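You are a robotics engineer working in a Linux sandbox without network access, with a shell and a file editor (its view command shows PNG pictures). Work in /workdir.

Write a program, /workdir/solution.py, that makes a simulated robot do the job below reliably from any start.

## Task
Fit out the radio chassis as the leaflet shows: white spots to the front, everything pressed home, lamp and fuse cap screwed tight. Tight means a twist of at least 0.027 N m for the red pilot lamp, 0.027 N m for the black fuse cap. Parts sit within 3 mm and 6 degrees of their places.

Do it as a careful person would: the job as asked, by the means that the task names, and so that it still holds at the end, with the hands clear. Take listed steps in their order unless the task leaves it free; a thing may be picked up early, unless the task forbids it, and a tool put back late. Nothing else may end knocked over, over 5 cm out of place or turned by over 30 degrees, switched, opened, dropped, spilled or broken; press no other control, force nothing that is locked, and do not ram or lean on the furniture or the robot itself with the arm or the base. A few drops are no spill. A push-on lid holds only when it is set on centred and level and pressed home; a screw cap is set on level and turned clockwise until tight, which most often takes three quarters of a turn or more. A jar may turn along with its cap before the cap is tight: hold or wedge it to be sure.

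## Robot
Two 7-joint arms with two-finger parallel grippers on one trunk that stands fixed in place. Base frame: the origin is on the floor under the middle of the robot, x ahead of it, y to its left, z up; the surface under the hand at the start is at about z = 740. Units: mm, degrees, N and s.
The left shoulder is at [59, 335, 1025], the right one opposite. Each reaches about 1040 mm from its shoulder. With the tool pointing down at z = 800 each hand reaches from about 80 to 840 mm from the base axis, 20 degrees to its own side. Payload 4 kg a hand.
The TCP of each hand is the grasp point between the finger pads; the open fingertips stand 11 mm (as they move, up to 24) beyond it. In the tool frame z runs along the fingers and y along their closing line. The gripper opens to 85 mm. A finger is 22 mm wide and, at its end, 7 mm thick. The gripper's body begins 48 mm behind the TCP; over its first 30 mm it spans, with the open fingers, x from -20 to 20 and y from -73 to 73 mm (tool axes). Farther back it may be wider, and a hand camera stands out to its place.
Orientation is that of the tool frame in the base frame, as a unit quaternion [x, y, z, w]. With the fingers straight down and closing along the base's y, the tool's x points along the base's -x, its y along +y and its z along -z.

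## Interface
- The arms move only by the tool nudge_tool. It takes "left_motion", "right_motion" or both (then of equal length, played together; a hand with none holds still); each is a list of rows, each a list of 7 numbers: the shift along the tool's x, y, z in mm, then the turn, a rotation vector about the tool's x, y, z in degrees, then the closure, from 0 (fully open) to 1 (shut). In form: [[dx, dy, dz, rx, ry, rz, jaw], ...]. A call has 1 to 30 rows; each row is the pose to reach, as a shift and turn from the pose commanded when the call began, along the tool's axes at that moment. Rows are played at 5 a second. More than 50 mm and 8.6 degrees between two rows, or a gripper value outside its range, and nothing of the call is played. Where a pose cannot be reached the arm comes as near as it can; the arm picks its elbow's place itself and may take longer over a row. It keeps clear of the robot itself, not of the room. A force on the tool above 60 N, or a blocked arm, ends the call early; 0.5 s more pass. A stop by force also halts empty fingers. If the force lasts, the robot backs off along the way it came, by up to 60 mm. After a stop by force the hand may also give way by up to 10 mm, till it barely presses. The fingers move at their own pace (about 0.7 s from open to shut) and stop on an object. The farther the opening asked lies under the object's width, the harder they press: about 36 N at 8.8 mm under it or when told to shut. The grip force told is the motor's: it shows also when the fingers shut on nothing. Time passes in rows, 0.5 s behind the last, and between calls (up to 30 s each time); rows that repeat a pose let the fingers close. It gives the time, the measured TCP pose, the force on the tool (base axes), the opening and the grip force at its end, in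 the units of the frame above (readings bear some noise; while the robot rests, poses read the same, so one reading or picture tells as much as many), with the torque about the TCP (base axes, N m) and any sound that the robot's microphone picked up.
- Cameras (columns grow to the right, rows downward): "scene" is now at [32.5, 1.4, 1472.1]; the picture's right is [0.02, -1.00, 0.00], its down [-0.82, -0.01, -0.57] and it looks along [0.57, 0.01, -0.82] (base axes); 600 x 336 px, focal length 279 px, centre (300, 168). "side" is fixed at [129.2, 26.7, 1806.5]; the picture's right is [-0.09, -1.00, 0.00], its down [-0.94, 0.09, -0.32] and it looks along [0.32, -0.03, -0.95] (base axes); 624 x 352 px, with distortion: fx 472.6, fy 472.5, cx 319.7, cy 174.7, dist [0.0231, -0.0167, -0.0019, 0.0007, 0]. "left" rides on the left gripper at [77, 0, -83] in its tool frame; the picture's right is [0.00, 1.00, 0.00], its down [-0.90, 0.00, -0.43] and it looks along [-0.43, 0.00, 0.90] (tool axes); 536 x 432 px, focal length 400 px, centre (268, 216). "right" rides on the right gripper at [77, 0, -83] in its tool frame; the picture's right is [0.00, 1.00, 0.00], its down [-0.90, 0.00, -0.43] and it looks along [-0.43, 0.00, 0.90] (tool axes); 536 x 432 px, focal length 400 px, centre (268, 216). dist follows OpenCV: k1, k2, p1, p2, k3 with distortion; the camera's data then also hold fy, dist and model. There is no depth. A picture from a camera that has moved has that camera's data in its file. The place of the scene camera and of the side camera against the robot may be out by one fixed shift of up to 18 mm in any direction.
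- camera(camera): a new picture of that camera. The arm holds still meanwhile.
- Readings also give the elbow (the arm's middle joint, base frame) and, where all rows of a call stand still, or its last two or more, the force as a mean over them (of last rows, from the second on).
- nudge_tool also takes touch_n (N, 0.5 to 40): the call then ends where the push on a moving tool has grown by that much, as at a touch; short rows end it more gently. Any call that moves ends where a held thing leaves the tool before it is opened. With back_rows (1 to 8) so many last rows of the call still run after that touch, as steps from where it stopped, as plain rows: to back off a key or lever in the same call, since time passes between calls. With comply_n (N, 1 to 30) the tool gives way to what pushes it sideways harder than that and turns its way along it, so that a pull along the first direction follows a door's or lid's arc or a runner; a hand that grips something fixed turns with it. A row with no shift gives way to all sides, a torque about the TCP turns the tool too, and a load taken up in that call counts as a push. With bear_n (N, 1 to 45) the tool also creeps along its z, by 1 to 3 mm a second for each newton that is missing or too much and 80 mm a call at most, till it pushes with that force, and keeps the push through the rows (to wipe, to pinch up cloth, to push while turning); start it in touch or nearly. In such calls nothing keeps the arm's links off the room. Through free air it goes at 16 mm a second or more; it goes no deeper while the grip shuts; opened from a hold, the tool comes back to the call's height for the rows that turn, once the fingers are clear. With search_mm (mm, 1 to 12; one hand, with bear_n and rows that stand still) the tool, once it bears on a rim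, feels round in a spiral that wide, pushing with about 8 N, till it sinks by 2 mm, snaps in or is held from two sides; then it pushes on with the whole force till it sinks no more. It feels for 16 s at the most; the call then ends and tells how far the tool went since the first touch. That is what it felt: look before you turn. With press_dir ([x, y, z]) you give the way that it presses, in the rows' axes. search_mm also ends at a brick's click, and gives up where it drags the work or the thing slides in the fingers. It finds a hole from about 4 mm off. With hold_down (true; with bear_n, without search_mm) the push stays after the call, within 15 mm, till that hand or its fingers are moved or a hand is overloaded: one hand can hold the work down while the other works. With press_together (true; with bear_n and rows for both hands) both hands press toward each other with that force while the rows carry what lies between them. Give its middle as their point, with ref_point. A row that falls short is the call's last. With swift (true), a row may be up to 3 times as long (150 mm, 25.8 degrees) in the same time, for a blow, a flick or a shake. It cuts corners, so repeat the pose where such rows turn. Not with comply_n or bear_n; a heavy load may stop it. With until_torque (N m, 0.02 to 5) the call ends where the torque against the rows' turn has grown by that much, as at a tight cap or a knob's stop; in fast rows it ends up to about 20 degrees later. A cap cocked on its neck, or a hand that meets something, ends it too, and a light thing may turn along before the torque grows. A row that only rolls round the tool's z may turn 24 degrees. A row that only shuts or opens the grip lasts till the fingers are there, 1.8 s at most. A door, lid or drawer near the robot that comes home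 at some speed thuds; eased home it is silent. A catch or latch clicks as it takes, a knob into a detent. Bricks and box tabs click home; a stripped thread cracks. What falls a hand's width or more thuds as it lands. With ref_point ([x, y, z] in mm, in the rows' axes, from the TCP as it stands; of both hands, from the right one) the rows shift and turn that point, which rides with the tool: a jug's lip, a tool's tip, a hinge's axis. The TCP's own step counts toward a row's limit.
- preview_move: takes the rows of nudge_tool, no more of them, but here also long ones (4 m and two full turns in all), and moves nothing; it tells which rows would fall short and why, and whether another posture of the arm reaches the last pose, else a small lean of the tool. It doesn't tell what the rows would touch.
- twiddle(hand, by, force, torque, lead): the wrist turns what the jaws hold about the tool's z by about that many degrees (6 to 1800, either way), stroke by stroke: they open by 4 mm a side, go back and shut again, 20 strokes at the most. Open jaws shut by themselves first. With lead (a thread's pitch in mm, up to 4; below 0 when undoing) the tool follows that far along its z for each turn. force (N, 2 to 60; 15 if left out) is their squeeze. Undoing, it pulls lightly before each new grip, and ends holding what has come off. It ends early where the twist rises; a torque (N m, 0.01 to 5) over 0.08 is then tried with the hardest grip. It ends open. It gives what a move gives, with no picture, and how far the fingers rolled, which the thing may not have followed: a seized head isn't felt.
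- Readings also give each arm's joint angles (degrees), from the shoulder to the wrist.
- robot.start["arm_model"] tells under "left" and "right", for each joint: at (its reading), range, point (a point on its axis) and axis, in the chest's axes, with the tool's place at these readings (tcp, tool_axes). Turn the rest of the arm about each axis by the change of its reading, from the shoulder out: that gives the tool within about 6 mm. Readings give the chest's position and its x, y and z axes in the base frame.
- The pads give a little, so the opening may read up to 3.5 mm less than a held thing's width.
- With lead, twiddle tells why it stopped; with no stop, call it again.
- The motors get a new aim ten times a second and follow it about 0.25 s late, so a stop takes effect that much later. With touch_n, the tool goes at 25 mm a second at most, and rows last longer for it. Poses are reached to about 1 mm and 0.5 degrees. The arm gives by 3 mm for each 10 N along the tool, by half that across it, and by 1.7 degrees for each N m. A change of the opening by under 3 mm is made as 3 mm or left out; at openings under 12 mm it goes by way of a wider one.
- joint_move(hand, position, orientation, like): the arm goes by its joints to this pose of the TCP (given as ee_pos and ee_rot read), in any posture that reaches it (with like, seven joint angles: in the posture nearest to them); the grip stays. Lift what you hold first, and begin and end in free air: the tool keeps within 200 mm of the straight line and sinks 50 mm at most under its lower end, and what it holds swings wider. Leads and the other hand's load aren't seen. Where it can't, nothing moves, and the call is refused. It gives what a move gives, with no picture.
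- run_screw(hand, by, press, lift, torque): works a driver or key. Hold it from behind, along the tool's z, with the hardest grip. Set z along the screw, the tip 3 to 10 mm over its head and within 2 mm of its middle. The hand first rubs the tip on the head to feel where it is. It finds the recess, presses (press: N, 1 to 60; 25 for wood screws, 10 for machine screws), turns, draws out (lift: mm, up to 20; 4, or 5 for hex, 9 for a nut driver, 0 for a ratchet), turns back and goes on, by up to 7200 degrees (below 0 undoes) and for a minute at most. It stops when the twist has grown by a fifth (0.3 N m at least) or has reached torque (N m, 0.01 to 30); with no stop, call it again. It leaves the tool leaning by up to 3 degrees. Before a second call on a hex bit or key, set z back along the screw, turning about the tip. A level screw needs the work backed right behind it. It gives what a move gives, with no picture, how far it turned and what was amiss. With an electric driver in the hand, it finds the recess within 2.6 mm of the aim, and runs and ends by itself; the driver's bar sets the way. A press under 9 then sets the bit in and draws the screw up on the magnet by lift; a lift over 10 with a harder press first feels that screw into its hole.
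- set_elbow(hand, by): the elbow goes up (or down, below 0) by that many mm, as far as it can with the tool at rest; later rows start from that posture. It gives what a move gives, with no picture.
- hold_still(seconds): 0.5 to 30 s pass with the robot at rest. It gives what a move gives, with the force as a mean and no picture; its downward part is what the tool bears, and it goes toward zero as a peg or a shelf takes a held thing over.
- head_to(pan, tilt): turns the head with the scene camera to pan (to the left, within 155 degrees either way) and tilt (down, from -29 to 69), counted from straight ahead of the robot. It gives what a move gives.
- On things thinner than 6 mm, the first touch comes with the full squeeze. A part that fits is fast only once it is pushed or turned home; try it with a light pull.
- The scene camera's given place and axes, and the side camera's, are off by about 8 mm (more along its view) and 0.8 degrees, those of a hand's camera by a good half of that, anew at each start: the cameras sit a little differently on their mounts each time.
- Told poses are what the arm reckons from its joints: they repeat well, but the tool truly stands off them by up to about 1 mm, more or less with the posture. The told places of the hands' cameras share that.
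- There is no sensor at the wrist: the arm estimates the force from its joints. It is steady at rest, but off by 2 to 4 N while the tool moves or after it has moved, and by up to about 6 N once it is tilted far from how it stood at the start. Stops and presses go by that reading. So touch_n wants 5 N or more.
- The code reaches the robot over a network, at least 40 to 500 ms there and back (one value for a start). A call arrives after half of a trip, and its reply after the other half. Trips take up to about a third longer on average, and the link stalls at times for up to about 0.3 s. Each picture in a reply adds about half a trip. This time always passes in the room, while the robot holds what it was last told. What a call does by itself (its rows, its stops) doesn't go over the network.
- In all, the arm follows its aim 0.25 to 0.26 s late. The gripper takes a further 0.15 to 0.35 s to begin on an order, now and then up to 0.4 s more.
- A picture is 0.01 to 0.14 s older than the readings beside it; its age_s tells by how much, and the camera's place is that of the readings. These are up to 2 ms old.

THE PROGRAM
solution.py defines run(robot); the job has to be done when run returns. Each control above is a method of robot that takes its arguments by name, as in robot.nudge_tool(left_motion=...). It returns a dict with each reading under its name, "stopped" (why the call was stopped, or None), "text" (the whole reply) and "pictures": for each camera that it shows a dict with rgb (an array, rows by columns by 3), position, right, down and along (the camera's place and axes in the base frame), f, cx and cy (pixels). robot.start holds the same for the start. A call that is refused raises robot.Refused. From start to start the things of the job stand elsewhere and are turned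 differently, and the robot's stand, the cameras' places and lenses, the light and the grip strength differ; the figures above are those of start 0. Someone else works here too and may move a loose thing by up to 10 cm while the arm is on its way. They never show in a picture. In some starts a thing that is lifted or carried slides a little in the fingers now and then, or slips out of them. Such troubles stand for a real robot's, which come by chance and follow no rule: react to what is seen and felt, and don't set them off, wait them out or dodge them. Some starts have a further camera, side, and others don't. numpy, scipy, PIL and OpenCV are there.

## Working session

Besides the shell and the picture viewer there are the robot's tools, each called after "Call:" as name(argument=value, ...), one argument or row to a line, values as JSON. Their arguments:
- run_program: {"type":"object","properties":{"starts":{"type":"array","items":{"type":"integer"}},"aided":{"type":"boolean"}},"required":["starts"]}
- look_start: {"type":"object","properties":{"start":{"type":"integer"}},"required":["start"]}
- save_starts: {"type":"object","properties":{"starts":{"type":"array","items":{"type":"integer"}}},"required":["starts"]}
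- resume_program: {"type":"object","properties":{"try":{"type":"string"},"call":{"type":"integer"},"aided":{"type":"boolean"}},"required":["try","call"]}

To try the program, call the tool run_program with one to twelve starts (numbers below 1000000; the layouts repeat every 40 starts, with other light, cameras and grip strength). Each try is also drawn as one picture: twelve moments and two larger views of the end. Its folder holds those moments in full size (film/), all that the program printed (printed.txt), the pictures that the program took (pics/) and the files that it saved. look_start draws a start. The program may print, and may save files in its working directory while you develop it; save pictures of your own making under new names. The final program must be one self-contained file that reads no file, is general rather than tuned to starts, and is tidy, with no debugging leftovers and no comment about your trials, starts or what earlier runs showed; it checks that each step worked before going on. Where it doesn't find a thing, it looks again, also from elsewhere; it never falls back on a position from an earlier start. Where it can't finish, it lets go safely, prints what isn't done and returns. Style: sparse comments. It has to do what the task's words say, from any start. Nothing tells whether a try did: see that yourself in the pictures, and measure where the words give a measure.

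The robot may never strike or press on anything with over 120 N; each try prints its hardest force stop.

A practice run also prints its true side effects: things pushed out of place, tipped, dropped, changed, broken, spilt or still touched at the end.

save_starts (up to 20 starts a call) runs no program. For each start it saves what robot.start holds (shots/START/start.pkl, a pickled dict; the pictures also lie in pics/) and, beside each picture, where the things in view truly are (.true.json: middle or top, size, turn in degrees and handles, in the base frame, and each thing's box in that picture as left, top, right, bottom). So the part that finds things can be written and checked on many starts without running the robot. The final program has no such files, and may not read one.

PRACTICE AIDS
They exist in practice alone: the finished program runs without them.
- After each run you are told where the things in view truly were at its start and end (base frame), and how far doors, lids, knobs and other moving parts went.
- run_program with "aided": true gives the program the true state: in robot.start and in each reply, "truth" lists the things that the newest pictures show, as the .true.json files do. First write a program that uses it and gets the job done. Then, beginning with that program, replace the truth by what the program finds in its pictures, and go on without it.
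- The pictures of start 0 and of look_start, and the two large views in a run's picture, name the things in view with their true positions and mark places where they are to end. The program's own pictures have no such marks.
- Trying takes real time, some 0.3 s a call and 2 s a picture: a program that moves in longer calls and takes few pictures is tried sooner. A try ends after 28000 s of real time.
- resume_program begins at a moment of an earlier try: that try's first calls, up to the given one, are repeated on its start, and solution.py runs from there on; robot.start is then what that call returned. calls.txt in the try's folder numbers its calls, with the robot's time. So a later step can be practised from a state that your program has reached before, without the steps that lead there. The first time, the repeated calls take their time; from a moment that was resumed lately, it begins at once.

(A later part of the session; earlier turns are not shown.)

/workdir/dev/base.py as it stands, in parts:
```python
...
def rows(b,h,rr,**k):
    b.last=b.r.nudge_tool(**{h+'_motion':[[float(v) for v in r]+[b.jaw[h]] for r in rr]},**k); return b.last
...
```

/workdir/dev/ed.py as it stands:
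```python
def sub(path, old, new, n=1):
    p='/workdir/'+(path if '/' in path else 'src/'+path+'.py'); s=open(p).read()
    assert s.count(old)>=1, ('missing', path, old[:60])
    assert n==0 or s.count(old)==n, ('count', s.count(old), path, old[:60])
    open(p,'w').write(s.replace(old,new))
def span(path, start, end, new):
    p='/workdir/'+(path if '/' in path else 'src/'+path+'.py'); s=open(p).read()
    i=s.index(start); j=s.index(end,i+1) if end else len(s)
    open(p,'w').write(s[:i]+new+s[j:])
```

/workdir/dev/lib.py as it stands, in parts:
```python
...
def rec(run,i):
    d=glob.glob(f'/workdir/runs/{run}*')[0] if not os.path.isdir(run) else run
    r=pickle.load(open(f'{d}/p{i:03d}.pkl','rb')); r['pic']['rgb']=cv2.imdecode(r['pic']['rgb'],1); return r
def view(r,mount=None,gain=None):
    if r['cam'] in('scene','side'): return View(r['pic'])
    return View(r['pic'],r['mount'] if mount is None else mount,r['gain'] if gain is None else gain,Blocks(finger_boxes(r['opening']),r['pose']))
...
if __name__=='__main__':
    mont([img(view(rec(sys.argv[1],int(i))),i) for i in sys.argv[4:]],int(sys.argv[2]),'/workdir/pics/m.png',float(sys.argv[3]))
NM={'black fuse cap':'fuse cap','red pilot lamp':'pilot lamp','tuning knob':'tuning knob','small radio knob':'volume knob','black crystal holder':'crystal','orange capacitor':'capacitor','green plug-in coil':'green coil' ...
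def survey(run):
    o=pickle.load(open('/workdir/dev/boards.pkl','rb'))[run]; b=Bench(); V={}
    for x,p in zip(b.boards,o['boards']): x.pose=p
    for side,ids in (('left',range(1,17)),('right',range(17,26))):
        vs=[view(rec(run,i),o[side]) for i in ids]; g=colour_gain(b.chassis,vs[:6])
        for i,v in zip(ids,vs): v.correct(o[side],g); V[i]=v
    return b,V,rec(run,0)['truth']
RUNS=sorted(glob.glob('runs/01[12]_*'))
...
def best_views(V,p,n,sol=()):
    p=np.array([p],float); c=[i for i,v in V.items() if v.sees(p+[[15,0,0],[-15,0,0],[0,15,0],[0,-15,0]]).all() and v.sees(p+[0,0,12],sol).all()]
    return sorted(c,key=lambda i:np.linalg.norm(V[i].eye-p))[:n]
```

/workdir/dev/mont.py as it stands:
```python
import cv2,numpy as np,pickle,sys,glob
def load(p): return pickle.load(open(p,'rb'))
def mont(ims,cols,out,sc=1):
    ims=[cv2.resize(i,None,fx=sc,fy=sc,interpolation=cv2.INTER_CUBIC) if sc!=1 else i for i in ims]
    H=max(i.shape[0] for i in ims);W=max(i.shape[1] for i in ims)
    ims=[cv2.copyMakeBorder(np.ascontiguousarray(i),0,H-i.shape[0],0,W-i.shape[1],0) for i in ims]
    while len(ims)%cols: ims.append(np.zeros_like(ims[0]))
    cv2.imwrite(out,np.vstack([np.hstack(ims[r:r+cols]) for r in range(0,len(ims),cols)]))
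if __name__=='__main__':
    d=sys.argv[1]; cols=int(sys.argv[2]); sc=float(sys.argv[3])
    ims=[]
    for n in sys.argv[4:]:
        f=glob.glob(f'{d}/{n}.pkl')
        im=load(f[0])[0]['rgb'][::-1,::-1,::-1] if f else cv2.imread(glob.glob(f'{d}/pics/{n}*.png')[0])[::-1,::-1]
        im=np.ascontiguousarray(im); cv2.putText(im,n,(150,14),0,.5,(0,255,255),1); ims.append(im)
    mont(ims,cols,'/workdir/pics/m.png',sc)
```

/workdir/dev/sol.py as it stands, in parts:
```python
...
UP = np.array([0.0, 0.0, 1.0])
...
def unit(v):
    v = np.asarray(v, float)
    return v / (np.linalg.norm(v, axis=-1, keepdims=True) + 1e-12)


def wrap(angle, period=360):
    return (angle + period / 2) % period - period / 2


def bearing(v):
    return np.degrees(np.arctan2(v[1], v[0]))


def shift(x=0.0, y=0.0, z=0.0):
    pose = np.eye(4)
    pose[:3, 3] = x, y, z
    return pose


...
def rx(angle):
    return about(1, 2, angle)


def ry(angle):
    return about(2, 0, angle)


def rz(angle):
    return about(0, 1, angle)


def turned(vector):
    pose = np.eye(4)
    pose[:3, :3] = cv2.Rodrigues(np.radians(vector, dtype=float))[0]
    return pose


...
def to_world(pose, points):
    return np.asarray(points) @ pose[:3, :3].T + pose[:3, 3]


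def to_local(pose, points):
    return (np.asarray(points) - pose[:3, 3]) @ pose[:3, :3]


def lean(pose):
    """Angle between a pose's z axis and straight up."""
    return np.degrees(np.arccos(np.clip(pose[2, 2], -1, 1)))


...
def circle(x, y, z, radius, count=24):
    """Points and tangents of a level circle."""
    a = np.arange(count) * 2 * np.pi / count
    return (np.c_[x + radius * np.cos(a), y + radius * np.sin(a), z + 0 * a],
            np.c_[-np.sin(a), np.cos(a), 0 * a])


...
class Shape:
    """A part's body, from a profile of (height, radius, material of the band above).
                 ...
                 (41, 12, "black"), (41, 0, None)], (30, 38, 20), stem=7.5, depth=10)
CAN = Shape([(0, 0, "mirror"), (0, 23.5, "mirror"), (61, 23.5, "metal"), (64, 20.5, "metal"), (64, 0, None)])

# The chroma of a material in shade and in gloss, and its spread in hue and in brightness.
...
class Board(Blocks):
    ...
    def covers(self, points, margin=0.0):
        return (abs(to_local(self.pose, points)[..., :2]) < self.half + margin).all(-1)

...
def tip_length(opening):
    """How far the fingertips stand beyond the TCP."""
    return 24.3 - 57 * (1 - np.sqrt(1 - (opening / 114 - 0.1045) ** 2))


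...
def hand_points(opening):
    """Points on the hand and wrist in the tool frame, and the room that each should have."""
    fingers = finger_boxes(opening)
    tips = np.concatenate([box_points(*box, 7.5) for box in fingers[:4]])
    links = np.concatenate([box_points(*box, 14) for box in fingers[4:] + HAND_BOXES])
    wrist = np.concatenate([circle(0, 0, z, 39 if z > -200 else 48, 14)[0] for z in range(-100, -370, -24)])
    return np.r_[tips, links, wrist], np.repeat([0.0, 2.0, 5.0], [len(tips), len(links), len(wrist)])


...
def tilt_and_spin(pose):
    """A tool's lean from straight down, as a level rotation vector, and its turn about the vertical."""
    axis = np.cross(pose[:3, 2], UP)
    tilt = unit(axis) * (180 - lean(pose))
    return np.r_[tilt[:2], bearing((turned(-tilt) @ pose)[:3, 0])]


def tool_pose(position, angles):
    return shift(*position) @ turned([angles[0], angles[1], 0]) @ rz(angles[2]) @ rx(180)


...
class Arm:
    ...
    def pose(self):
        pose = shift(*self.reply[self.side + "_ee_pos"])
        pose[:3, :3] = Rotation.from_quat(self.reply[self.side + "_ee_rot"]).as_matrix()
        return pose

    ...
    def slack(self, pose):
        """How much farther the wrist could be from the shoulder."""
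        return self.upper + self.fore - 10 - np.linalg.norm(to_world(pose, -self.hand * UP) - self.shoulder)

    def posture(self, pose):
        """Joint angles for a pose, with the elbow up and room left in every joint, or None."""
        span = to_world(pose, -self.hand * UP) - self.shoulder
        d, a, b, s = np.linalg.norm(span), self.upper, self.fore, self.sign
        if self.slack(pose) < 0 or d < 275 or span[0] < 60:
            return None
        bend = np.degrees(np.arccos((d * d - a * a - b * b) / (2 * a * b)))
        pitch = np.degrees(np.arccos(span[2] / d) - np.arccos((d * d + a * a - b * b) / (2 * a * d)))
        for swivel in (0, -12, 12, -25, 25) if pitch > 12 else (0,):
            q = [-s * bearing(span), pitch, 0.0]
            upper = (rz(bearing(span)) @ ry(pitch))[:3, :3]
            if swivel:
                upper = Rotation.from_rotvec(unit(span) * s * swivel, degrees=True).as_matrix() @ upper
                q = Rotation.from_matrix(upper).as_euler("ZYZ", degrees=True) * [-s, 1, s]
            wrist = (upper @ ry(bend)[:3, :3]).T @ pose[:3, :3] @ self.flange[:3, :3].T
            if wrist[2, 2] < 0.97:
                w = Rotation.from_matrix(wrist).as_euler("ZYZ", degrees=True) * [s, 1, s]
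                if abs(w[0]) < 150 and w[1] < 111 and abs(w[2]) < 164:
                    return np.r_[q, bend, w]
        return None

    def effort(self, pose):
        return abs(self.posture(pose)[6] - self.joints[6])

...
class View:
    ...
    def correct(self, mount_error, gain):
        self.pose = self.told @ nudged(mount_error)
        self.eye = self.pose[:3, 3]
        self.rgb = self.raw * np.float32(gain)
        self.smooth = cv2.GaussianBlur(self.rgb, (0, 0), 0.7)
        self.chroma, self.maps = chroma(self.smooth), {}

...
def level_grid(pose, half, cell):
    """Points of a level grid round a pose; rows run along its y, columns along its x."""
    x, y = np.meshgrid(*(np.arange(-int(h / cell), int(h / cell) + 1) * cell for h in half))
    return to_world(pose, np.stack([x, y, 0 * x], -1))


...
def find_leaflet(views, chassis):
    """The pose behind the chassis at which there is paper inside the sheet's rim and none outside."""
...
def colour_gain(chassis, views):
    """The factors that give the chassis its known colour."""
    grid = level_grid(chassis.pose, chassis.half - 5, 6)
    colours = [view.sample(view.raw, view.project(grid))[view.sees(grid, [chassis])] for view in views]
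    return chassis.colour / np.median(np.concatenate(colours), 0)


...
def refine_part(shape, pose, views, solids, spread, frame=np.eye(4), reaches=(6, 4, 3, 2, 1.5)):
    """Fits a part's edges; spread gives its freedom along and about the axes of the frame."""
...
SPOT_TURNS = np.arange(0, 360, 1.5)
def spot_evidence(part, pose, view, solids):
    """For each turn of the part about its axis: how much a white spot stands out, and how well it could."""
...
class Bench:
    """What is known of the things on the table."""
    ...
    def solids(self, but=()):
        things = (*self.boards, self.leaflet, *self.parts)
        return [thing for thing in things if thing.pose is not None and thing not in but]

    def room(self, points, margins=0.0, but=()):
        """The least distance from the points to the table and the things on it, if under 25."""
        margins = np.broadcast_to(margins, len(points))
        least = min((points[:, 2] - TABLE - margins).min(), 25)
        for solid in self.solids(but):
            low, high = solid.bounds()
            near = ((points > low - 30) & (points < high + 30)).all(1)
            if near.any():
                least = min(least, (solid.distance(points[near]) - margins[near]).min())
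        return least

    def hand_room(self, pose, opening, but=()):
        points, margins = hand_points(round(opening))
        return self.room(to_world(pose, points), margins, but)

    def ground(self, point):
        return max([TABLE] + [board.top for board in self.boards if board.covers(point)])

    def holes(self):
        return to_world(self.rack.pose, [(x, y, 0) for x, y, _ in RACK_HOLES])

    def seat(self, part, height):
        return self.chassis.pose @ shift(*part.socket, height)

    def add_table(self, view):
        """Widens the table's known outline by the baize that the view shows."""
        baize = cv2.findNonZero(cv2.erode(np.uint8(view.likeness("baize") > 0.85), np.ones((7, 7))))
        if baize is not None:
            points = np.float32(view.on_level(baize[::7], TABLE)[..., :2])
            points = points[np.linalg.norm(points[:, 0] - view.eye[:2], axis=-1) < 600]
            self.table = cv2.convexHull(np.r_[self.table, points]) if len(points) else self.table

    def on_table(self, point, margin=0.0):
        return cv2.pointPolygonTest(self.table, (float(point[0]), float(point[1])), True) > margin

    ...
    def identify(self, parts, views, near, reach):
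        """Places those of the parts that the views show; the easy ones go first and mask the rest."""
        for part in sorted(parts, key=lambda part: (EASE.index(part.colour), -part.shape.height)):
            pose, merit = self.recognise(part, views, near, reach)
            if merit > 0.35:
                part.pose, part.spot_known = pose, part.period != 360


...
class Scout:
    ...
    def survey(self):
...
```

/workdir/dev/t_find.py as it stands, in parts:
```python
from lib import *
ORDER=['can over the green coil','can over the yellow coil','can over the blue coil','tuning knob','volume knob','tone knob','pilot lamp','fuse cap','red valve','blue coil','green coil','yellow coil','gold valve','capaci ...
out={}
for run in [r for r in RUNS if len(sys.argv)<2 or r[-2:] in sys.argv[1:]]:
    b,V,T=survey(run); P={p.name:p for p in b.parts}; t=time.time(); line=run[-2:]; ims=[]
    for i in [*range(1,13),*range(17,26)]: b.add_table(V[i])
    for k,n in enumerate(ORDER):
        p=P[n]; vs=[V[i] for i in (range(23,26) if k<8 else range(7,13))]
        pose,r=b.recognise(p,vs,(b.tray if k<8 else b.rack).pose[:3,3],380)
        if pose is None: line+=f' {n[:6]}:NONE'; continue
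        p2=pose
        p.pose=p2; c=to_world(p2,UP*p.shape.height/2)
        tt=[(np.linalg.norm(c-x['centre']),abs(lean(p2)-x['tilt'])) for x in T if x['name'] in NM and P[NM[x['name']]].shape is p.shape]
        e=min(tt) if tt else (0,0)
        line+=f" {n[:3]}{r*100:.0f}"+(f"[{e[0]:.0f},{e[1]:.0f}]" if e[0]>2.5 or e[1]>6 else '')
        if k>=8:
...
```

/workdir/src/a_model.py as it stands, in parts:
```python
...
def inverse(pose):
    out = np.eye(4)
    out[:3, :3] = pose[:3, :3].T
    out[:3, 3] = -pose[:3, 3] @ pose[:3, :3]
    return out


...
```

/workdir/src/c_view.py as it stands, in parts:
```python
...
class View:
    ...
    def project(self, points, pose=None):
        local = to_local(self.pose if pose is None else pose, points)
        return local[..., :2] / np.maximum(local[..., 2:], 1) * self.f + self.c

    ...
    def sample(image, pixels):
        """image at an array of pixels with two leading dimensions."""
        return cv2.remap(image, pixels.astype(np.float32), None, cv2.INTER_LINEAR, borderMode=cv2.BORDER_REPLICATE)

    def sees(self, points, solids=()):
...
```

```bash
cd /workdir && rm -f .gitignore && cat > dev/build.sh <<'EOF'
#!/bin/bash
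cd /workdir; cat src/*.py > dev/sol.py; cp dev/sol.py solution.py
for h in "$@"; do cat dev/$h.py >> solution.py; done
python3 -c "import runpy; runpy.run_path('solution.py')" && echo built
EOF
cat > src/f_plan.py <<'EOF'


# ---------------------------------------------------------------- planning

# purpose: fit (into its socket), stand (upright, to take it anew), lay (where there is more
# room) or drag (away from a wall). grasp: the tool's pose in the part's frame.
Move = namedtuple("Move", "purpose arm part grasp width opening target")
PURPOSES = ("fit", "stand", "lay", "drag")
HOVER = 50.0


def grasp_turns(purpose, part, pose):
    """Turns of the tool in the part's frame that leave the jaws about level, each with its cost."""
    shape, upright = part.shape, abs(pose[2, 2]) > 0.98
    if shape.depth or upright:
        azimuths = range(0, 360, 90 if shape.depth else 15)
    else:
        azimuths = bearing(pose[2]) + np.array([0, 180])
    turns = []
    for azimuth, pitch in itertools.product(azimuths, np.arange(-180, 180, 7.5)):
        off_spot = abs(wrap(azimuth + 90)) * (part.period == 360 and purpose == "fit")
        if purpose == "fit" and part.kind == "plug" and (off_spot > 50 or abs(pitch) > 40 or not upright):
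            continue
        if purpose in ("lay", "drag"):
            turns.append((0, rz(azimuth) @ ry(pitch) @ rx(180)))
        elif abs(pitch) <= 60:
            turns.append((abs(pitch) + pitch ** 2 / 100 + off_spot / 4, rz(azimuth) @ ry(pitch) @ rx(180)))
    if purpose == "lay" and shape.height < 75:
        turns += [(40, rz(bearing(pose[2]) + roll) @ ry(90) @ rx(180) @ rz(end))
                  for roll in range(-30, 31, 10) for end in (90, -90)]
    return [(cost + 180 - lean(pose @ turn), turn) for cost, turn in turns
            if lean(pose @ turn) > 118 and abs((pose @ turn)[2, 1]) < 0.42]


def lying(shape, pose):
    """The part on its side on a level at the origin, with the same side up as in the pose."""
    roll = bearing(pose[2]) - wrap(bearing(pose[2]), 90) * bool(shape.depth)
    flat = ry(-90) @ rz(-roll) @ shift(z=-shape.height / 2)
    return shift(z=-to_world(flat, shape.hull)[:, 2].min()) @ flat


def way_out(tool):
    """Up, as nearly as the jaws can go without moving toward what is between them."""
    return unit(UP - tool[2, 1] * tool[:3, 1])


class Planner:
    """Chooses the next move that brings a part nearer to its socket."""

    def __init__(self, bench, arms):
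        self.bench, self.arms = bench, arms
        self.failed = []

    def plan(self, part, purposes=PURPOSES):
        arms = sorted(self.arms, key=lambda arm: np.linalg.norm(arm.shoulder - part.centre))
        moves = (self.cheapest(purpose, arm, part, part.pose) for arm in arms for purpose in purposes)
        return next(filter(None, moves), None)

    def cheapest(self, purpose, arm, part, pose, margin=3.0):
        """A move whose cost is within the margin of the least, or None."""
        targets = sorted(self.targets(purpose, part, pose), key=lambda target: target[0])
        spin = tilt_and_spin(arm.aim)[2]
        turns = [(cost + abs(wrap(bearing((pose @ turn)[:3, 0]) - spin)) / 40, turn)
                 for cost, turn in grasp_turns(purpose, part, pose)]

        @lru_cache(maxsize=None)
        def leads_on(i):
            later = PURPOSES[:PURPOSES.index(purpose)]
            return not later or any(self.cheapest(step, other, part, targets[i][1], np.inf)
                                    for step in later for other in {arm, self.arms[part.kind != "plug"]})

        best, limit = None, np.inf
        for cost, turn in sorted(turns, key=lambda turn: turn[0]):
            strains = {}
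            for extra, grasp, width, opening in self.grips(purpose, part.shape, turn) if cost < limit else ():
                if cost + extra >= limit:
                    continue
                start = cost + extra + self.strain(arm, pose @ grasp)
                if start < limit:
                    start += self.crowding(pose @ grasp, opening, part)
                for i, (far, target) in enumerate(targets):
                    if start + far >= limit:
                        break
                    if purpose == "drag" and abs(unit((target - pose)[:3, 3]) @ (pose @ grasp)[:3, 1]) < 0.8:
                        continue
                    if i not in strains:
                        strains[i] = self.strain(arm, target @ grasp, pose @ grasp)
                    total = start + far + strains[i]
                    if total < limit:
                        total += self.crowding(target @ grasp, opening, part)
                    if total < limit and leads_on(i):
                        best, limit = Move(purpose, arm, part, grasp, width, opening, target), total - margin
        return best

    @staticmethod
    def grips(purpose, shape, turn):
        """Places of the fingers for a turn of the tool, as (cost, grasp, width, opening)."""
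        heights = [shape.height / 2] if abs(turn[2, 1]) > 0.9 else shape.grips
        depths = ((16, 0), (10, 2), (6, 6), (4, 14), (1, 20 if shape.depth else 50))
        if purpose == "drag":
            heights, depths = [shape.middle, *heights], [(depth, -2 * depth) for depth in (0, -3, -6, -8.5)]
        for (rank, height), (depth, cost) in itertools.product(enumerate(heights), depths):
            body = to_local(shift(z=height) @ turn, shape.hull)
            width = np.ptp(body[np.hypot(body[:, 0], body[:, 2]) < 12, 1])
            grasp = shift(z=height) @ turn @ shift(z=depth - tip_length(width))
            for gap, narrow in ((12, 0), (7, 8)):
                yield cost + 10 * rank + narrow, grasp, width, min(width + gap, 85)

    def strain(self, arm, pose, before=None):
        """The cost of a pose near the limits of the arm or near one that failed; inf if out of reach."""
        above = shift(z=HOVER + 15) @ pose
        if arm.slack(above) < 0:
            return np.inf
        q = arm.posture(pose)
        if q is None or arm.posture(above) is None:
            return np.inf
        excess = [35 - q[5], q[5] - 100, (abs(q[4]) - 70) / 2, (abs(q[6]) - 140) / 2, abs(q[2]) / 4,
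                  q[3] - 125, (15 - arm.slack(above)) / 3]
        cost = np.maximum(excess, 0).sum()
        if before is not None:
            cost += abs(arm.posture(before) - q)[4:].sum() / 25
        return cost + 40 * sum(np.linalg.norm((pose - other)[:3] * [60, 60, 60, 1]) < 25 for other in self.failed)

    def crowding(self, tool, opening, part):
        """The cost of little room for the hand on its way to a pose; inf if it doesn't fit."""
        room = np.inf
        for height in (0, 14, 35):
            room = min(room, self.bench.hand_room(shift(*way_out(tool) * height) @ tool, opening, [part]))
            if room < 1:
                return np.inf
        return 8 * max(2.5 - room, 0) + max(6 - room, 0) / 2

    def targets(self, purpose, part, pose):
        """Poses that the part can be brought to, each with its cost."""
        bench, shape = self.bench, part.shape
        if purpose == "fit":
            return [(0, bench.seat(part, part.home) @ rz(yaw)) for yaw in range(0, 360, part.period or 15)]
        if purpose == "drag":
            upper = to_world(pose, shape.hull)
            upper = upper[upper[:, 2] > upper[:, 2].min() + 9]
            least = min(bench.room(upper, but=[part]), 2) - 0.5
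            return [(length / 5, shift(*way * length) @ pose) for way in circle(0, 0, 0, 1)[0] for length in (20, 32, 48)
                    if all(bench.room(upper + way * step, but=[part]) > least for step in range(4, length + 5, 4))
                    and bench.on_table(pose[:3, 3] + way * length, 50)]
        if purpose == "stand" and part.kind == "plug":
            places = [hole for hole in bench.holes()[:-1] if bench.room([hole + 26 * UP], but=[part]) > 24]
            rest = shift(z=-shape.base)
        elif purpose == "stand":
            places, rest = bench.free_places(part, pose[:3, 3]) * (part.kind == "push"), np.eye(4)
        else:
            places, rest = bench.free_places(part, pose[:3, 3]), lying(shape, pose)
        return [(np.linalg.norm(place - pose[:3, 3]) / 40 + np.linalg.norm(place[:2] - [400, 250]) / 40,
                 shift(*place) @ rz(yaw) @ rest) for place in places for yaw in range(0, 360, 20)]
EOF
python3 - <<'EOF'
import sys; sys.path.insert(0,'dev')
from ed import *
sub('a_model','''CAN = Shape([(0, 0, "mirror"), (0, 23.5, "mirror"), (61, 23.5, "metal"), (64, 20.5, "metal"), (64, 0, None)])''',
'''CAN = Shape([(0, 0, "mirror"), (0, 23.5, "mirror"), (61, 23.5, "metal"), (64, 20.5, "metal"),
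             (64, 0, None)], (46, 58, 30))''')
sub('a_model','np.repeat([0.0, 2.0, 5.0]','np.repeat([0.0, 2.5, 10.0]')
sub('e_bench','''        margins = np.broadcast_to(margins, len(points))
''','''        points, margins = np.asarray(points), np.broadcast_to(margins, len(points))
''')
sub('e_bench','''    def seat(self''','''    def free_places(self, part, near, count=8):
        """The nearest level places with room all round for the part."""
        disc = np.concatenate([circle(0, 0, 0, (part.shape.height / 2 + 24) * share, 16)[0] for share in (0.3, 0.65, 1)])
        grid = level_grid(shift(*near[:2]), (360, 360), 24).reshape(-1, 3)
        places = []
        for place in sorted(grid, key=lambda place: np.linalg.norm(place[:2] - near[:2])):
            if len(places) < count and self.on_table(place, 90):
                place = place + self.ground(place) * UP
                if (all(np.linalg.norm(place - other) > 80 for other in places)
                        and all(np.ptp(1 * board.covers(place + disc)) == 0 for board in self.boards)
                        and not self.chassis.covers(place) and self.room(place + disc + 14 * UP, but=[part]) > 12):
                    places.append(place)
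        return places

    def seat(self''')
span('b_arm','        for swivel in (0, -12','    def effort','''        for swivel in (0, -12, 12, -25, 25) if pitch > 12 else (0,):
            upper = turned(unit(span) * s * swivel) @ rz(bearing(span)) @ ry(pitch)
            q = zyz_angles(upper) * [-s, 1, s] if swivel else [-s * bearing(span), pitch, 0.0]
            w = zyz_angles((upper @ ry(bend)).T @ pose @ self.flange.T) * [s, 1, s]
            if abs(w[0]) < 150 and 14 < w[1] < 111 and abs(w[2]) < 164:
                return np.r_[q, bend, w]
        return None

''')
sub('b_arm','def tool_pose(','''def zyz_angles(pose):
    return np.array([bearing(pose[:, 2]), lean(pose), bearing(pose[2, :2] * [-1, 1])])


def tool_pose(''')
EOF
cat > dev/t_plan.py <<'EOF'
from lib import *
def benches():
    F=pickle.load(open('/tmp/found.pkl','rb'))
    for run in RUNS:
        b,V,T=survey(run)
        for i in range(1,13): b.add_table(V[i])
        for p in b.parts: p.pose=F[run][1][p.name]
        yield run[-2:],b
def saved():
    seen=set()
    for f in sorted(glob.glob('runs/*/bench.pkl'))[::-1]:
        n=int(f.split('start')[1].split('/')[0])%40
        if n in seen: continue
        seen.add(n); d=pickle.load(open(f,'rb')); b=Bench(); b.table=d['table']
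        for t,p in zip((*b.boards,b.leaflet,*b.parts),d['poses']): t.pose=p
        yield str(n),b
class R: start=pickle.load(open('shots/0/start.pkl','rb'))
if __name__=='__main__':
  for n,b in sorted(saved(),key=lambda x:int(x[0])):
    if len(sys.argv)>1 and n not in sys.argv[1:]: continue
    arms=Arm(R,'left'),Arm(R,'right'); pl=Planner(b,arms); line=n+':'; t=time.time()
    for p in b.parts:
        if p.pose is None: line+=f' {p.name}:MISSING'; continue
        s=''
        for k in range(5):
            m=pl.plan(p)
            if m is None: s+=' !!!NONE'; break
            t0,t1=180-lean(p.pose@m.grasp),180-lean(m.target@m.grasp)
            if m.purpose!='fit' or t1>16 or (m.arm.side=='left')!=(p.kind=='plug'): s+=f"{m.purpose[0].upper() if m.purpose in('lay','drag') else m.purpose[0]}{'E'*int(abs(m.grasp[2,1])>.9)}{'X'*((m.arm.side=='left')!=(p.kind=='plug'))}{t1:.0f}{'u' if (m.target@m.grasp)[2,0]<-.01 else ''}"
            p.pose=m.target
            if m.purpose=='fit': break
        if s: line+=f' {p.name[:4]}:{s}'
    print(line,round(time.time()-t))
EOF
python3 - <<'EOF'
import sys; sys.path.insert(0,'dev')
from ed import *
sub('dev/lib.py',"    return b,V,rec(run,0)['truth']","    sv=view(rec(run,0)); sv.correct(np.zeros(6),colour_gain(b.chassis,[sv])); b.leaflet.pose=find_leaflet([sv],b.chassis)\n    return b,V,rec(run,0)['truth']")
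open('dev/t_find.py','w').write('''from lib import *
for run in [r for r in RUNS if len(sys.argv)<2 or r[-2:] in sys.argv[1:]]:
    b,V,T=survey(run); P={p.name:p for p in b.parts}; t=time.time(); line=run[-2:]+str(to_local(b.leaflet.pose,b.chassis.pose[:3,3])[:2].round())
    for i in [*range(7,13),*range(23,26)]: b.add_table(V[i])
    b.identify([p for p in b.parts if p.kind=='plug'],[V[i] for i in range(7,13)],b.rack.pose[:3,3],400)
    b.identify([p for p in b.parts if p.kind!='plug'],[V[i] for i in range(23,26)],b.tray.pose[:3,3],260)
    for p in b.parts:
        if p.pose is None: line+=f' {p.name}:NONE'; continue
        c=to_world(p.pose,UP*p.shape.height/2)
        tt=[(np.linalg.norm(c-x['centre']),abs(lean(p.pose)-x['tilt'])) for x in T if x['name'] in NM and P[NM[x['name']]].shape is p.shape]
        e=min(tt) if tt else (0,0)
        if e[0]>2.5 or e[1]>6: line+=f" {p.name}[{e[0]:.0f},{e[1]:.0f}]"
    print(line,round(time.time()-t,1))
    pickle.dump(dict(poses=[t.pose for t in (*b.boards,b.leaflet,*b.parts)],table=b.table),open(run+'/bench.pkl','wb'))
''')
EOF
./dev/build.sh && python3 dev/t_find.py && python3 dev/t_plan.py
```

```text
built
53[  54. -205.] 8.3
62[  53. -177.] 8.4
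42[  40. -225.] 8.7
44[ -45. -183.] gold valve[3,2] 9.1
49[  36. -200.] 10.1
56[  48. -201.] 9.4
58[ -95. -159.] tone knob[3,0] 9.7
63[ -59. -205.] blue coil[3,0] gold valve[3,0] 8.8
66[ -55. -192.] crystal[3,1] 8.9
67[  17. -180.] 9.5
70[  18. -194.] 8.9
73[-104. -173.] 8.4
76[  33. -209.] crystal[3,10] 8.6
79[   4. -179.] pilot lamp[3,0] crystal[3,0] gold valve[3,0] red valve[3,2] 9.0
Still running in the background as job /tmp/bash_jobs.1000/25d80495a8e8 (pid 3116).
```

```bash
cd /workdir && kill -- -$(cat /tmp/bash_jobs.1000/25d80495a8e8/pid); cat /tmp/bash_jobs.1000/25d80495a8e8/stdout | tail -n +16; timeout 200 python3 -u dev/t_plan.py 2 4 9
```

```text
2: capa:LE0s30u crys:s52u clea:s30u gold:s60 red :s38u 7
4: capa:s60u blue:LE10us38 gold:s45 11
9: capa:s60 crys:LE0s60 blue:s38u gree:LE0s38 grey:s52u gold:L0s45 11
```

```bash
cd /workdir && (for n in 13 16 18 22 23 26; do timeout 50 python3 -u dev/t_plan.py $n || echo $n timeout; done) & cd /workdir; for n in 27 30 33 36 39; do timeout 50 python3 -u dev/t_plan.py $n || echo $n timeout; done; wait
```

```text
27: crys:LE20us38 blue:s45 gree:s45 clea:D0s38u gold:s38u red :s38u 6
30: blue:L0s45u yell:s45u clea:L15us52f22u 29
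33: capa:s45 crys: !!!NONE gree:L0s45 gold:s52u 11
13 timeout
36: capa:s0 crys:L22s45u blue:LE30s30u clea:s45 red :sX45u 14
16: capa:s60u yell:s45 clea:L0s52 grey:L0s60 gold:s38u red :s38uf22u 27
39: crys:L0s60 clea:L0s60 grey:L0s45u red :s45u 16
18: crys:L45us45u blue:L8us38 yell:s52 clea:L0s45u 13
22 timeout
23: capa:LE20s60u blue:L0s52 red :s52u 7
26: crys:L22s38 gree:LE0s52u clea:s30u gold:L0s52 red :s38u 29
```

```bash
cd /workdir && cat > dev/t_top.py <<'EOF'
from t_plan import *
def top(b,label,extra=(),k=0.62):
    c=b.rack.pose[:3,3]; S=int(640*k); im=np.full((S,S,3),(70,90,70),np.uint8)
    px=lambda P:np.int32(np.c_[S/2-(P[:,1]-c[1])*k,S/2-(P[:,0]-c[0])*k]*8)
    fill=lambda P,col:cv2.fillConvexPoly(im,cv2.convexHull(px(P)),col,cv2.LINE_AA,3)
    cv2.polylines(im,[px(b.table[:,0])],True,(255,255,255),1,cv2.LINE_AA,3)
    for t,col in zip((*b.boards,b.leaflet),((120,100,90),(90,130,160),(90,130,160),(200,200,200))):
        for cs in to_world(t.pose,t.corners): fill(cs,col)
    C=dict(red=(0,0,220),blue=(250,80,0),green=(0,220,0),yellow=(0,230,230),gold=(40,170,210),orange=(0,120,255),grey=(170,170,170),black=(0,0,0))
    for p in b.parts:
        if p.pose is not None:
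            fill(to_world(p.pose,p.shape.hull),(255,255,255)); fill(to_world(p.pose,p.shape.mesh.reshape(-1,3)),C.get(p.colour,(99,99,99)))
    cv2.putText(im,label,(4,16),0,.6,(0,255,255),1); return im
if __name__=='__main__':
    mont([top(b,n) for n,b in sorted(saved(),key=lambda x:int(x[0])) if n in sys.argv[1:]],4,'pics/m.png',1)
EOF
python3 dev/t_top.py 13 22 33 36 9 16 26 30
```

```text
(no output)
```

View /workdir/pics/m.png

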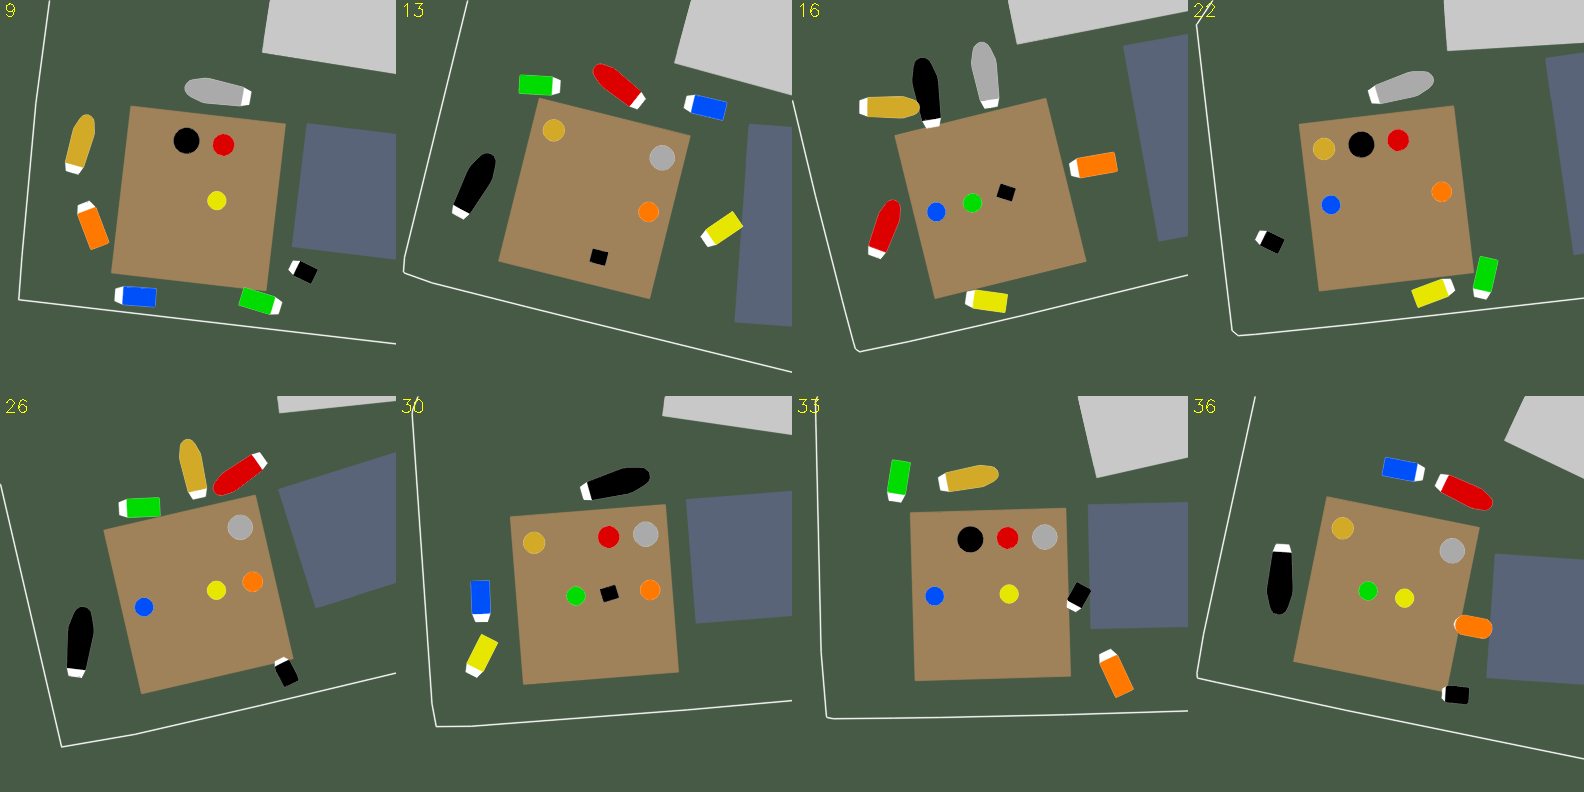

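```bash
cd /workdir && cat > /tmp/d.py <<'EOF'
import sys; sys.path.insert(0,'dev')
from t_plan import *
import signal
for n,b in saved():
    if n not in('13','22'): continue
    arms=Arm(R,'left'),Arm(R,'right'); pl=Planner(b,arms)
    def h(*a): raise TimeoutError
    signal.signal(signal.SIGALRM,h)
    print(n,b.chassis.pose[:2,3],bearing(b.chassis.pose[:,0]),b.rack.pose[:2,3])
    for p in b.parts:
        for k in range(4):
            signal.alarm(12); t=time.time()
            try: m=pl.plan(p)
            except TimeoutError: print(p.name,'timeout',k,np.linalg.norm((b.seat(p,0)[:3,3]-arms[0].shoulder)[:2])); p.pose=b.seat(p,p.home); break
            if time.time()-t>3: print(p.name,m.purpose,time.time()-t)
            p.pose=m.target
            if m.purpose=='fit': break
EOF
timeout 300 python3 /tmp/d.py
```

```text
22 [653.58 -38.1 ] 8.126522801379837 [571.78 340.55]
crystal timeout 0 835.4169915301956
13 [ 577.34 -161.7 ] -4.202242116311717 [624.42 176.14]
capacitor fit 3.6375768184661865
crystal timeout 0 851.6077690535074
```

```bash
cd /workdir && python3 - <<'EOF'
import sys; sys.path.insert(0,'dev')
from ed import *
span('f_plan','    def plan(self','    def strain(','''    def plan(self, part, active=None):
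        arms = sorted(self.arms, key=lambda arm: np.linalg.norm(arm.shoulder - part.centre))
        fits = [move for arm in arms if (move := self.cheapest("fit", arm, part, part.pose))]
        if fits:
            return min(fits, key=lambda move: move.cost + 10 * (move.arm is not active))
        moves = (self.cheapest(purpose, arm, part, part.pose) for arm in arms for purpose in ("stand", "lay"))
        return next(filter(None, moves), None) or self.drag(arms[0], part)

    def leads_on(self, purpose, part, pose):
        return purpose == "fit" or any(self.cheapest(later, arm, part, pose, np.inf)
                                       for later in PURPOSES[:PURPOSES.index(purpose)] for arm in self.arms)

    def cheapest(self, purpose, arm, part, pose, margin=3.0):
        """A move whose cost is within the margin of the least, or None."""
        targets = self.targets(purpose, part, pose)
        spin = tilt_and_spin(arm.aim)[2]
        turns = [(cost + abs(wrap(bearing((pose @ turn)[:3, 0]) - spin)) / 40, turn)
                 for cost, turn in grasp_turns(purpose, part, pose)]
        best, limit, leads_on = None, np.inf, {}
        for cost, turn in sorted(turns, key=lambda turn: turn[0]):
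            rough = shift(z=part.shape.grips[0]) @ turn @ shift(z=-10)
            if cost >= limit or (cost := cost + self.strain(arm, pose @ rough)) >= limit:
                continue
            ends = sorted((far + self.strain(arm, target @ rough, pose @ rough), i)
                          for i, (far, target) in enumerate(targets) if cost + far < limit)
            for extra, grasp, width, opening in self.grips(part.shape, turn) if ends and ends[0][0] < limit else ():
                if (start := cost + extra) + ends[0][0] >= limit:
                    continue
                start += self.crowding(arm, pose @ grasp, opening, part)
                for end, i in ends:
                    if start + end >= limit or list(leads_on.values()).count(False) > 20:
                        break
                    total = start + end + self.crowding(arm, targets[i][1] @ grasp, opening, part)
                    if total < limit and i not in leads_on:
                        leads_on[i] = self.leads_on(purpose, part, targets[i][1])
                    if total < limit and leads_on[i]:
                        best = Move(purpose, arm, part, grasp, width, opening, targets[i][1], total)
                        limit = total - margin
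        return best

    @staticmethod
    def grips(shape, turn):
        """Places of the fingers for a turn of the tool, as (cost, grasp, width, opening)."""
        heights = [shape.height / 2] if abs(turn[2, 1]) > 0.9 else shape.grips
        for rank, height in enumerate(heights):
            body = to_local(shift(z=height) @ turn, shape.hull)
            width = np.ptp(body[np.hypot(body[:, 0], body[:, 2]) < 12, 1])
            for depth, shallow in ((16, 0), (10, 2), (6, 6), (4, 14), (1, 20 if shape.depth else 50)):
                grasp = shift(z=height) @ turn @ shift(z=depth - tip_length(width))
                for gap, narrow in ((12, 0), (7, 8)):
                    yield 10 * rank + shallow + narrow, grasp, width, min(width + gap, 85)

    def drag(self, arm, part):
        """Sweeps a part that can't be gripped to where it can, with the fingers astride it or shut behind it."""
        bench, shape, centre = self.bench, part.shape, part.centre
        body = to_world(part.pose, shape.hull)
        upper = body[body[:, 2] > body[:, 2].min() + 9]
        least = min(bench.room(upper, but=[part]), 1) - 2
        across = bearing(part.pose[:3, 2]) + np.array([90, -90])
        ways = [(way, True) for way in across] + [(bearing(board.pose[:3, 0]) + turn, False) for board in bench.boards
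                                                  for turn in range(0, 360, 45) if board.covers(centre, 60)]
        options = []
        for (way, astride), length in itertools.product(ways, (22, 40, 70, 110)):
            ahead = rz(way)[:3, 0]
            steps = [ahead * step for step in np.linspace(0, length, length // 10 + 1)]
            if not bench.on_table(centre + steps[-1], 45) or any(bench.room(upper + s, but=[part]) < least for s in steps):
                continue
            opening = 2 * shape.radius + 6 if astride else 0
            tips = centre if astride else centre + ahead * (((body - centre) @ ahead).min() - 18)
            for height, tilt, spin in itertools.product(np.arange(centre[2] - 2, body[:, 2].max() - 4, 2),
                                                        (0, 15, -15, 30, -30), range(90, 450, 180 if astride else 90)):
                tool = tool_pose((*tips[:2], height), (0, 0, way + spin)) @ ry(tilt) @ shift(z=-tip_length(opening))
                cost = self.strain(arm, tool) + length / 3 + 30 * (not astride)
                if cost < np.inf and all(self.crowding(arm, shift(*s) @ tool, opening, part) < np.inf for s in steps):
                    travel = steps[-1] + ahead * 5 * (not astride)
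                    options.append(Move("drag", arm, part, inverse(part.pose) @ tool, 0, opening,
                                        shift(*travel) @ part.pose, cost))
                    break
        options.sort(key=lambda move: move.cost)
        return next((move for move in options[:8] if self.leads_on("drag", part, move.target)), next(iter(options), None))

''')
span('f_plan','        if purpose == "drag":\n            upper','        if purpose == "stand" and part','')
sub('f_plan','"purpose arm part grasp width opening target"','"purpose arm part grasp width opening target cost"')
sub('f_plan','if purpose in ("lay", "drag"):','if purpose == "lay":')
sub('f_plan','abs(pitch) > 40','abs(pitch) > 46')
sub('f_plan','''    def crowding(self, tool, opening, part):
        """The cost of little room for the hand on its way to a pose; inf if it doesn't fit."""
        room = np.inf
''','''    def crowding(self, arm, tool, opening, part):
        """The cost of little room for the hand on its way to a pose; inf if it doesn't get there."""
        room = np.inf if all(arm.posture(shift(z=up) @ tool) is not None for up in (0, HOVER + 5)) else 0
''')
EOF
./dev/build.sh; (for n in 13 16 18 22 23 26 2; do timeout 80 python3 -u dev/t_plan.py $n || echo $n timeout; done) & for n in 27 30 33 36 39 4 9; do timeout 80 python3 -u dev/t_plan.py $n || echo $n timeout; done; wait
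```

```text
built
13: capa:fX0 crys:fX0 blue:LEX20us52ufX8u yell:LX8us60 gree:LE10s38u clea:L0s52u red :L38us60u 8
27: pilo:fX0 tuni:fX0 volu:fX0 crys:LE20us45u blue:s45 gree:s45 clea:D0s38u gold:s38ufX8 red :s38u 12
16: capa:s60u yell:s38u clea:L0s52 grey:L0s60 gold:s38u red :s38uf22u 6
30: blue:L0s60u yell:s45u clea:L15us52uf22u 4
18: crys:L45us45u blue:L8uL8uL0s60 yell:s52 clea:L0s60fX0 grey:fX0 7
22: fuse:f22u crys:s52fX15 yell:s52 gree:L0s52u grey:L0s30u 22
23: volu:fX0 capa:LE20s60u blue:L0s60u red :s52u 7
26: crys:L22s38 gree:LE0s52ufX8 clea:s30u gold:L0s52 red :s38ufX0 11
2: capa:L0s30u crys:s52ufX0 clea:s30u gold:s60 red :s30u 6
33 timeout
36: volu:fX0 capa:s0 crys:L22s45u blue:LE30s60 clea:s45 red :sX45u 6
39: pilo:fX0 tuni:fX0 volu:fX0 crys:L8uL0L0L0s60 clea:L0s30u grey:L0s45ufX0 red :s45u 13
4: capa:s60u crys:fX8 blue:LE10us38 gold:s45 5
9: volu:fX0 capa:s60 crys:LE0s45 blue:s38u gree:LE0s30u grey:s52u gold:L0s60 10
```

```bash
cd /workdir && python3 - <<'EOF'
import sys; sys.path.insert(0,'dev')
from ed import *
span('f_plan','    def plan(self','    def cheapest(','''    def by_distance(self, pose):
        return sorted(self.arms, key=lambda arm: np.linalg.norm(arm.shoulder - pose[:3, 3]))

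    def plan(self, part):
        arms = self.by_distance(part.pose)
        fits = [move for arm in arms if (move := self.cheapest("fit", arm, part, part.pose))]
        if fits:
            return min(fits, key=lambda move: move.cost + 25 * (move.arm is not arms[0]))
        return self.regrasp(part) or self.drag(arms[0], part)

    def regrasp(self, part):
        return next(filter(None, (self.cheapest(purpose, arm, part, part.pose)
                                  for arm in self.by_distance(part.pose) for purpose in ("stand", "lay"))), None)

    def leads_on(self, purpose, part, pose):
        arms = self.by_distance(pose)[:1 + (purpose == "stand")]
        return purpose == "fit" or any(self.cheapest(later, arm, part, pose, np.inf)
                                       for later in PURPOSES[:PURPOSES.index(purpose)] for arm in arms)

''')
EOF
./dev/build.sh; cat > /tmp/d.py <<'EOF'
import sys; sys.path.insert(0,'dev')
from t_plan import *
import cProfile,signal
b=dict(saved())['33']; arms=Arm(R,'left'),Arm(R,'right'); pl=Planner(b,arms); p=b.parts[6]
print(p.pose, to_local(b.chassis.pose,p.centre), to_local(b.rack.pose,p.centre))
for f in (pl.regrasp,lambda p:pl.drag(arms[0],p)):
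    t=time.time(); m=f(p); print(time.time()-t, m and (m.purpose,m.opening,(m.target-p.pose)[:3,3],tilt_and_spin(p.pose@m.grasp),(p.pose@m.grasp)[:3,3]),flush=True)
EOF
timeout 100 python3 /tmp/d.py
```

```text
built
[[  0.48   0.12   0.87 468.86]
 [  0.87   0.04  -0.48 108.28]
 [ -0.09   0.99  -0.08 761.1 ]
 [  0.     0.     0.     1.  ]] [-177.49  -45.32  -35.06] [143.19  -5.06  -0.06]
3.7521111965179443 None
17.069969415664673 ('drag', 0, array([26.99,  0.59,  0.  ]), array([-0.  , -0.  , 91.26]), array([447.24,  94.73, 780.92]))
```

```bash
cd /workdir && python3 - <<'EOF'
import sys; sys.path.insert(0,'dev')
from ed import *
span('f_plan','            ends = sorted((far','                for end, i in ends:','''            ends = []
            for extra, grasp, width, opening in self.grips(part.shape, turn):
                if cost + extra + min(ends, default=[0])[0] >= limit:
                    continue
                start = cost + extra + self.crowding(arm, pose @ grasp, opening, part)
                if start < limit and not ends:
                    ends = sorted((far + self.strain(arm, target @ rough, pose @ rough), i)
                                  for i, (far, target) in enumerate(targets) if cost + far < limit)
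''')
sub('f_plan','''        room = np.inf if all(arm.posture(shift(z=up) @ tool) is not None for up in (0, HOVER + 5)) else 0
''','''        room = np.inf
''')
sub('f_plan','''        return 8 * max(2.5''','''        if any(arm.posture(shift(z=height) @ tool) is None for height in (0, HOVER + 5)):
            return np.inf
        return 8 * max(2.5''')
sub('f_plan','options[:8]','options[:24]')
EOF
./dev/build.sh; timeout 100 python3 /tmp/d.py | tail -2;  (for n in 13 18 22; do timeout 80 python3 -u dev/t_plan.py $n || echo $n timeout; done) & for n in 27 33 39; do timeout 80 python3 -u dev/t_plan.py $n || echo $n timeout; done; wait
```

```text
built
2.484220266342163 None
16.049777269363403 ('drag', 0, array([-114.97,   -2.53,    0.  ]), array([ -0.  ,   0.  , -88.74]), array([529.55,  96.53, 780.92]))
13: capa:fX0 crys:fX0 blue:LE20s60 yell:LX8us60 gree:LE10s38u clea:L0s52u red :L38us60u 7
27: tuni:fX0 volu:fX0 crys:LE20us45u blue:s45 gree:s45 clea:D0s38u gold:s38u red :s38u 9
18: crys:L45us45u blue:L8us60 yell:s52 clea:L0s60fX0 5
33: capa:s45 crys:D0LE5us45 gree:L0s45u gold:s52u 27
22: fuse:f22u crys:s52fX15 yell:s52 gree:L0s52u grey:L0s30u 28
39: tuni:fX0 volu:fX0 crys:L8us60 clea:L0s30u grey:L0s45u red :s45u 8
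```

```bash
cd /workdir && cat > dev/t_spot.py <<'EOF'
from t_plan import *
B=dict(saved()); rows=[]; ims=[]
for run in RUNS:
    _,V,T=survey(run); b=B[str(int(run[-2:])%40)]; T={NM.get(t['name']):t for t in T}
    for p in b.parts:
        if p.period!=360 or lean(p.pose)>5: continue
        yaw=T[p.name]['yaw'] if p.name in T else bearing(b.rack.pose[:,0])
        pose=p.pose@rz(yaw-bearing(p.pose[:,0]))
        for i in range(13,17):
            v=V[i]; d=np.linalg.norm(v.eye-p.centre)
            if not v.sees(p.centre[None])[0] or d>330: continue
            q,_=refine_part(p.shape,pose,[v],b.solids([p]),(2,2,.3,.6,.6,4))
            c,w=spot_evidence(p,q,v,b.solids([p])); s=c*np.minimum(w*1.5,1); k=s.argmax()
            rows.append((p.name,w[0],s[k],wrap(SPOT_TURNS[k]),s[abs(wrap(SPOT_TURNS))>20].max(),c[0]))
for n in sorted({r[0] for r in rows}):
    r=np.array([x[1:] for x in rows if x[0]==n]); vis=r[:,0]>.6
    print(n,len(r),vis.sum(),'true contrast',np.percentile(r[vis,1],[0,20,50,100]),'err',np.sort(r[vis,2])[[0,1,-2,-1]],r[vis,2].std().round(1),'false',np.percentile(r[:,3],[50,90,100]))
EOF
python3 dev/t_spot.py
```

```text
blue coil 12 12 true contrast [0.54 0.73 0.89 1.04] err [-1.5  0.   1.5  3. ] 1.1 false [0.01 0.04 0.05]Traceback (most recent call last):
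  File "/workdir/dev/t_spot.py", line 17, in <module>
    print(n,len(r),vis.sum(),'true contrast',np.percentile(r[vis,1],[0,20,50,100]),'err',np.sort(r[vis,2])[[0,1,-2,-1]],r[vis,2].std().round(1),'false',np.percentile(r[:,3],[50,90,100]))
                                                                                         ~~~~~~~~~~~~~~~~~^^^^^^^^^^^^^
IndexError: index 1 is out of bounds for axis 0 with size 1
```

```bash
cd /workdir && sed -i 's/\[\[0,1,-2,-1\]\]/[[0,-1]]/; s/d>330/d>400/' dev/t_spot.py && python3 dev/t_spot.py
```

```text
blue coil 23 23 true contrast [0.43 0.6  0.9  1.07] err [-7.5  6. ] 3.9 false [0.04 0.37 0.44]
capacitor 28 2 true contrast [0.56 0.59 0.63 0.71] err [-1.5  0. ] 0.8 false [0.   0.   0.01]
clear valve 20 5 true contrast [1.23 1.24 1.28 1.44] err [0.  1.5] 0.6 false [0.   0.01 0.05]Traceback (most recent call last):
  File "/workdir/dev/t_spot.py", line 17, in <module>
    print(n,len(r),vis.sum(),'true contrast',np.percentile(r[vis,1],[0,20,50,100]),'err',np.sort(r[vis,2])[[0,-1]],r[vis,2].std().round(1),'false',np.percentile(r[:,3],[50,90,100]))
                                             ~~~~~~~~~~~~~^^^^^^^^^^^^^^^^^^^^^^^^
    return _quantile_unchecked(
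        a, q, axis, out, overwrite_input, method, keepdims, weights)
    return _ureduce(a,
                    func=_quantile_ureduce_func,
    ...<5 lines>...
                    overwrite_input=overwrite_input,
                    method=method)
    r = func(a, **kwargs)
    result = _quantile(arr,
                       quantiles=q,
    ...<2 lines>...
                       out=out,
                       weights=wgt)
    slices_having_nans = np.isnan(arr[-1, ...])
                                  ~~~^^^^^^^^^
IndexError: index -1 is out of bounds for axis 0 with size 0
```

```bash
cd /workdir && cat > /tmp/d.py <<'EOF'
import sys; sys.path.insert(0,'dev')
from t_plan import *
B=dict(saved()); ims=[]; acc={}
for run in RUNS:
    _,V,T=survey(run); b=B[str(int(run[-2:])%40)]; T={NM.get(t['name']):t for t in T}
    for p in b.parts:
        if 'coil' not in p.name or p.kind!='plug' or lean(p.pose)>5: continue
        pose=p.pose@rz(T[p.name]['yaw']-bearing(p.pose[:,0]))
        for i in best_views(V,p.centre+30*UP,1):
            v=V[i]; q,_=refine_part(p.shape,pose,[v],b.solids([p]),(2,2,.3,.6,.6,4))
            g=level_grid(q@shift(z=64),(16,16),0.2)[::-1]; im=np.clip(v.sample(v.rgb,v.project(g))[...,::-1]*1.2,0,255).astype(np.uint8).copy()
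            cv2.rectangle(im,(80-12,80+25),(80+12,80+60),(0,0,255),1); cv2.circle(im,(80,80),70,(0,0,255),1); ims.append(im)
mont(ims[:16],8,'pics/m.png',1)
EOF
python3 /tmp/d.py
```

```text
(no output)
```

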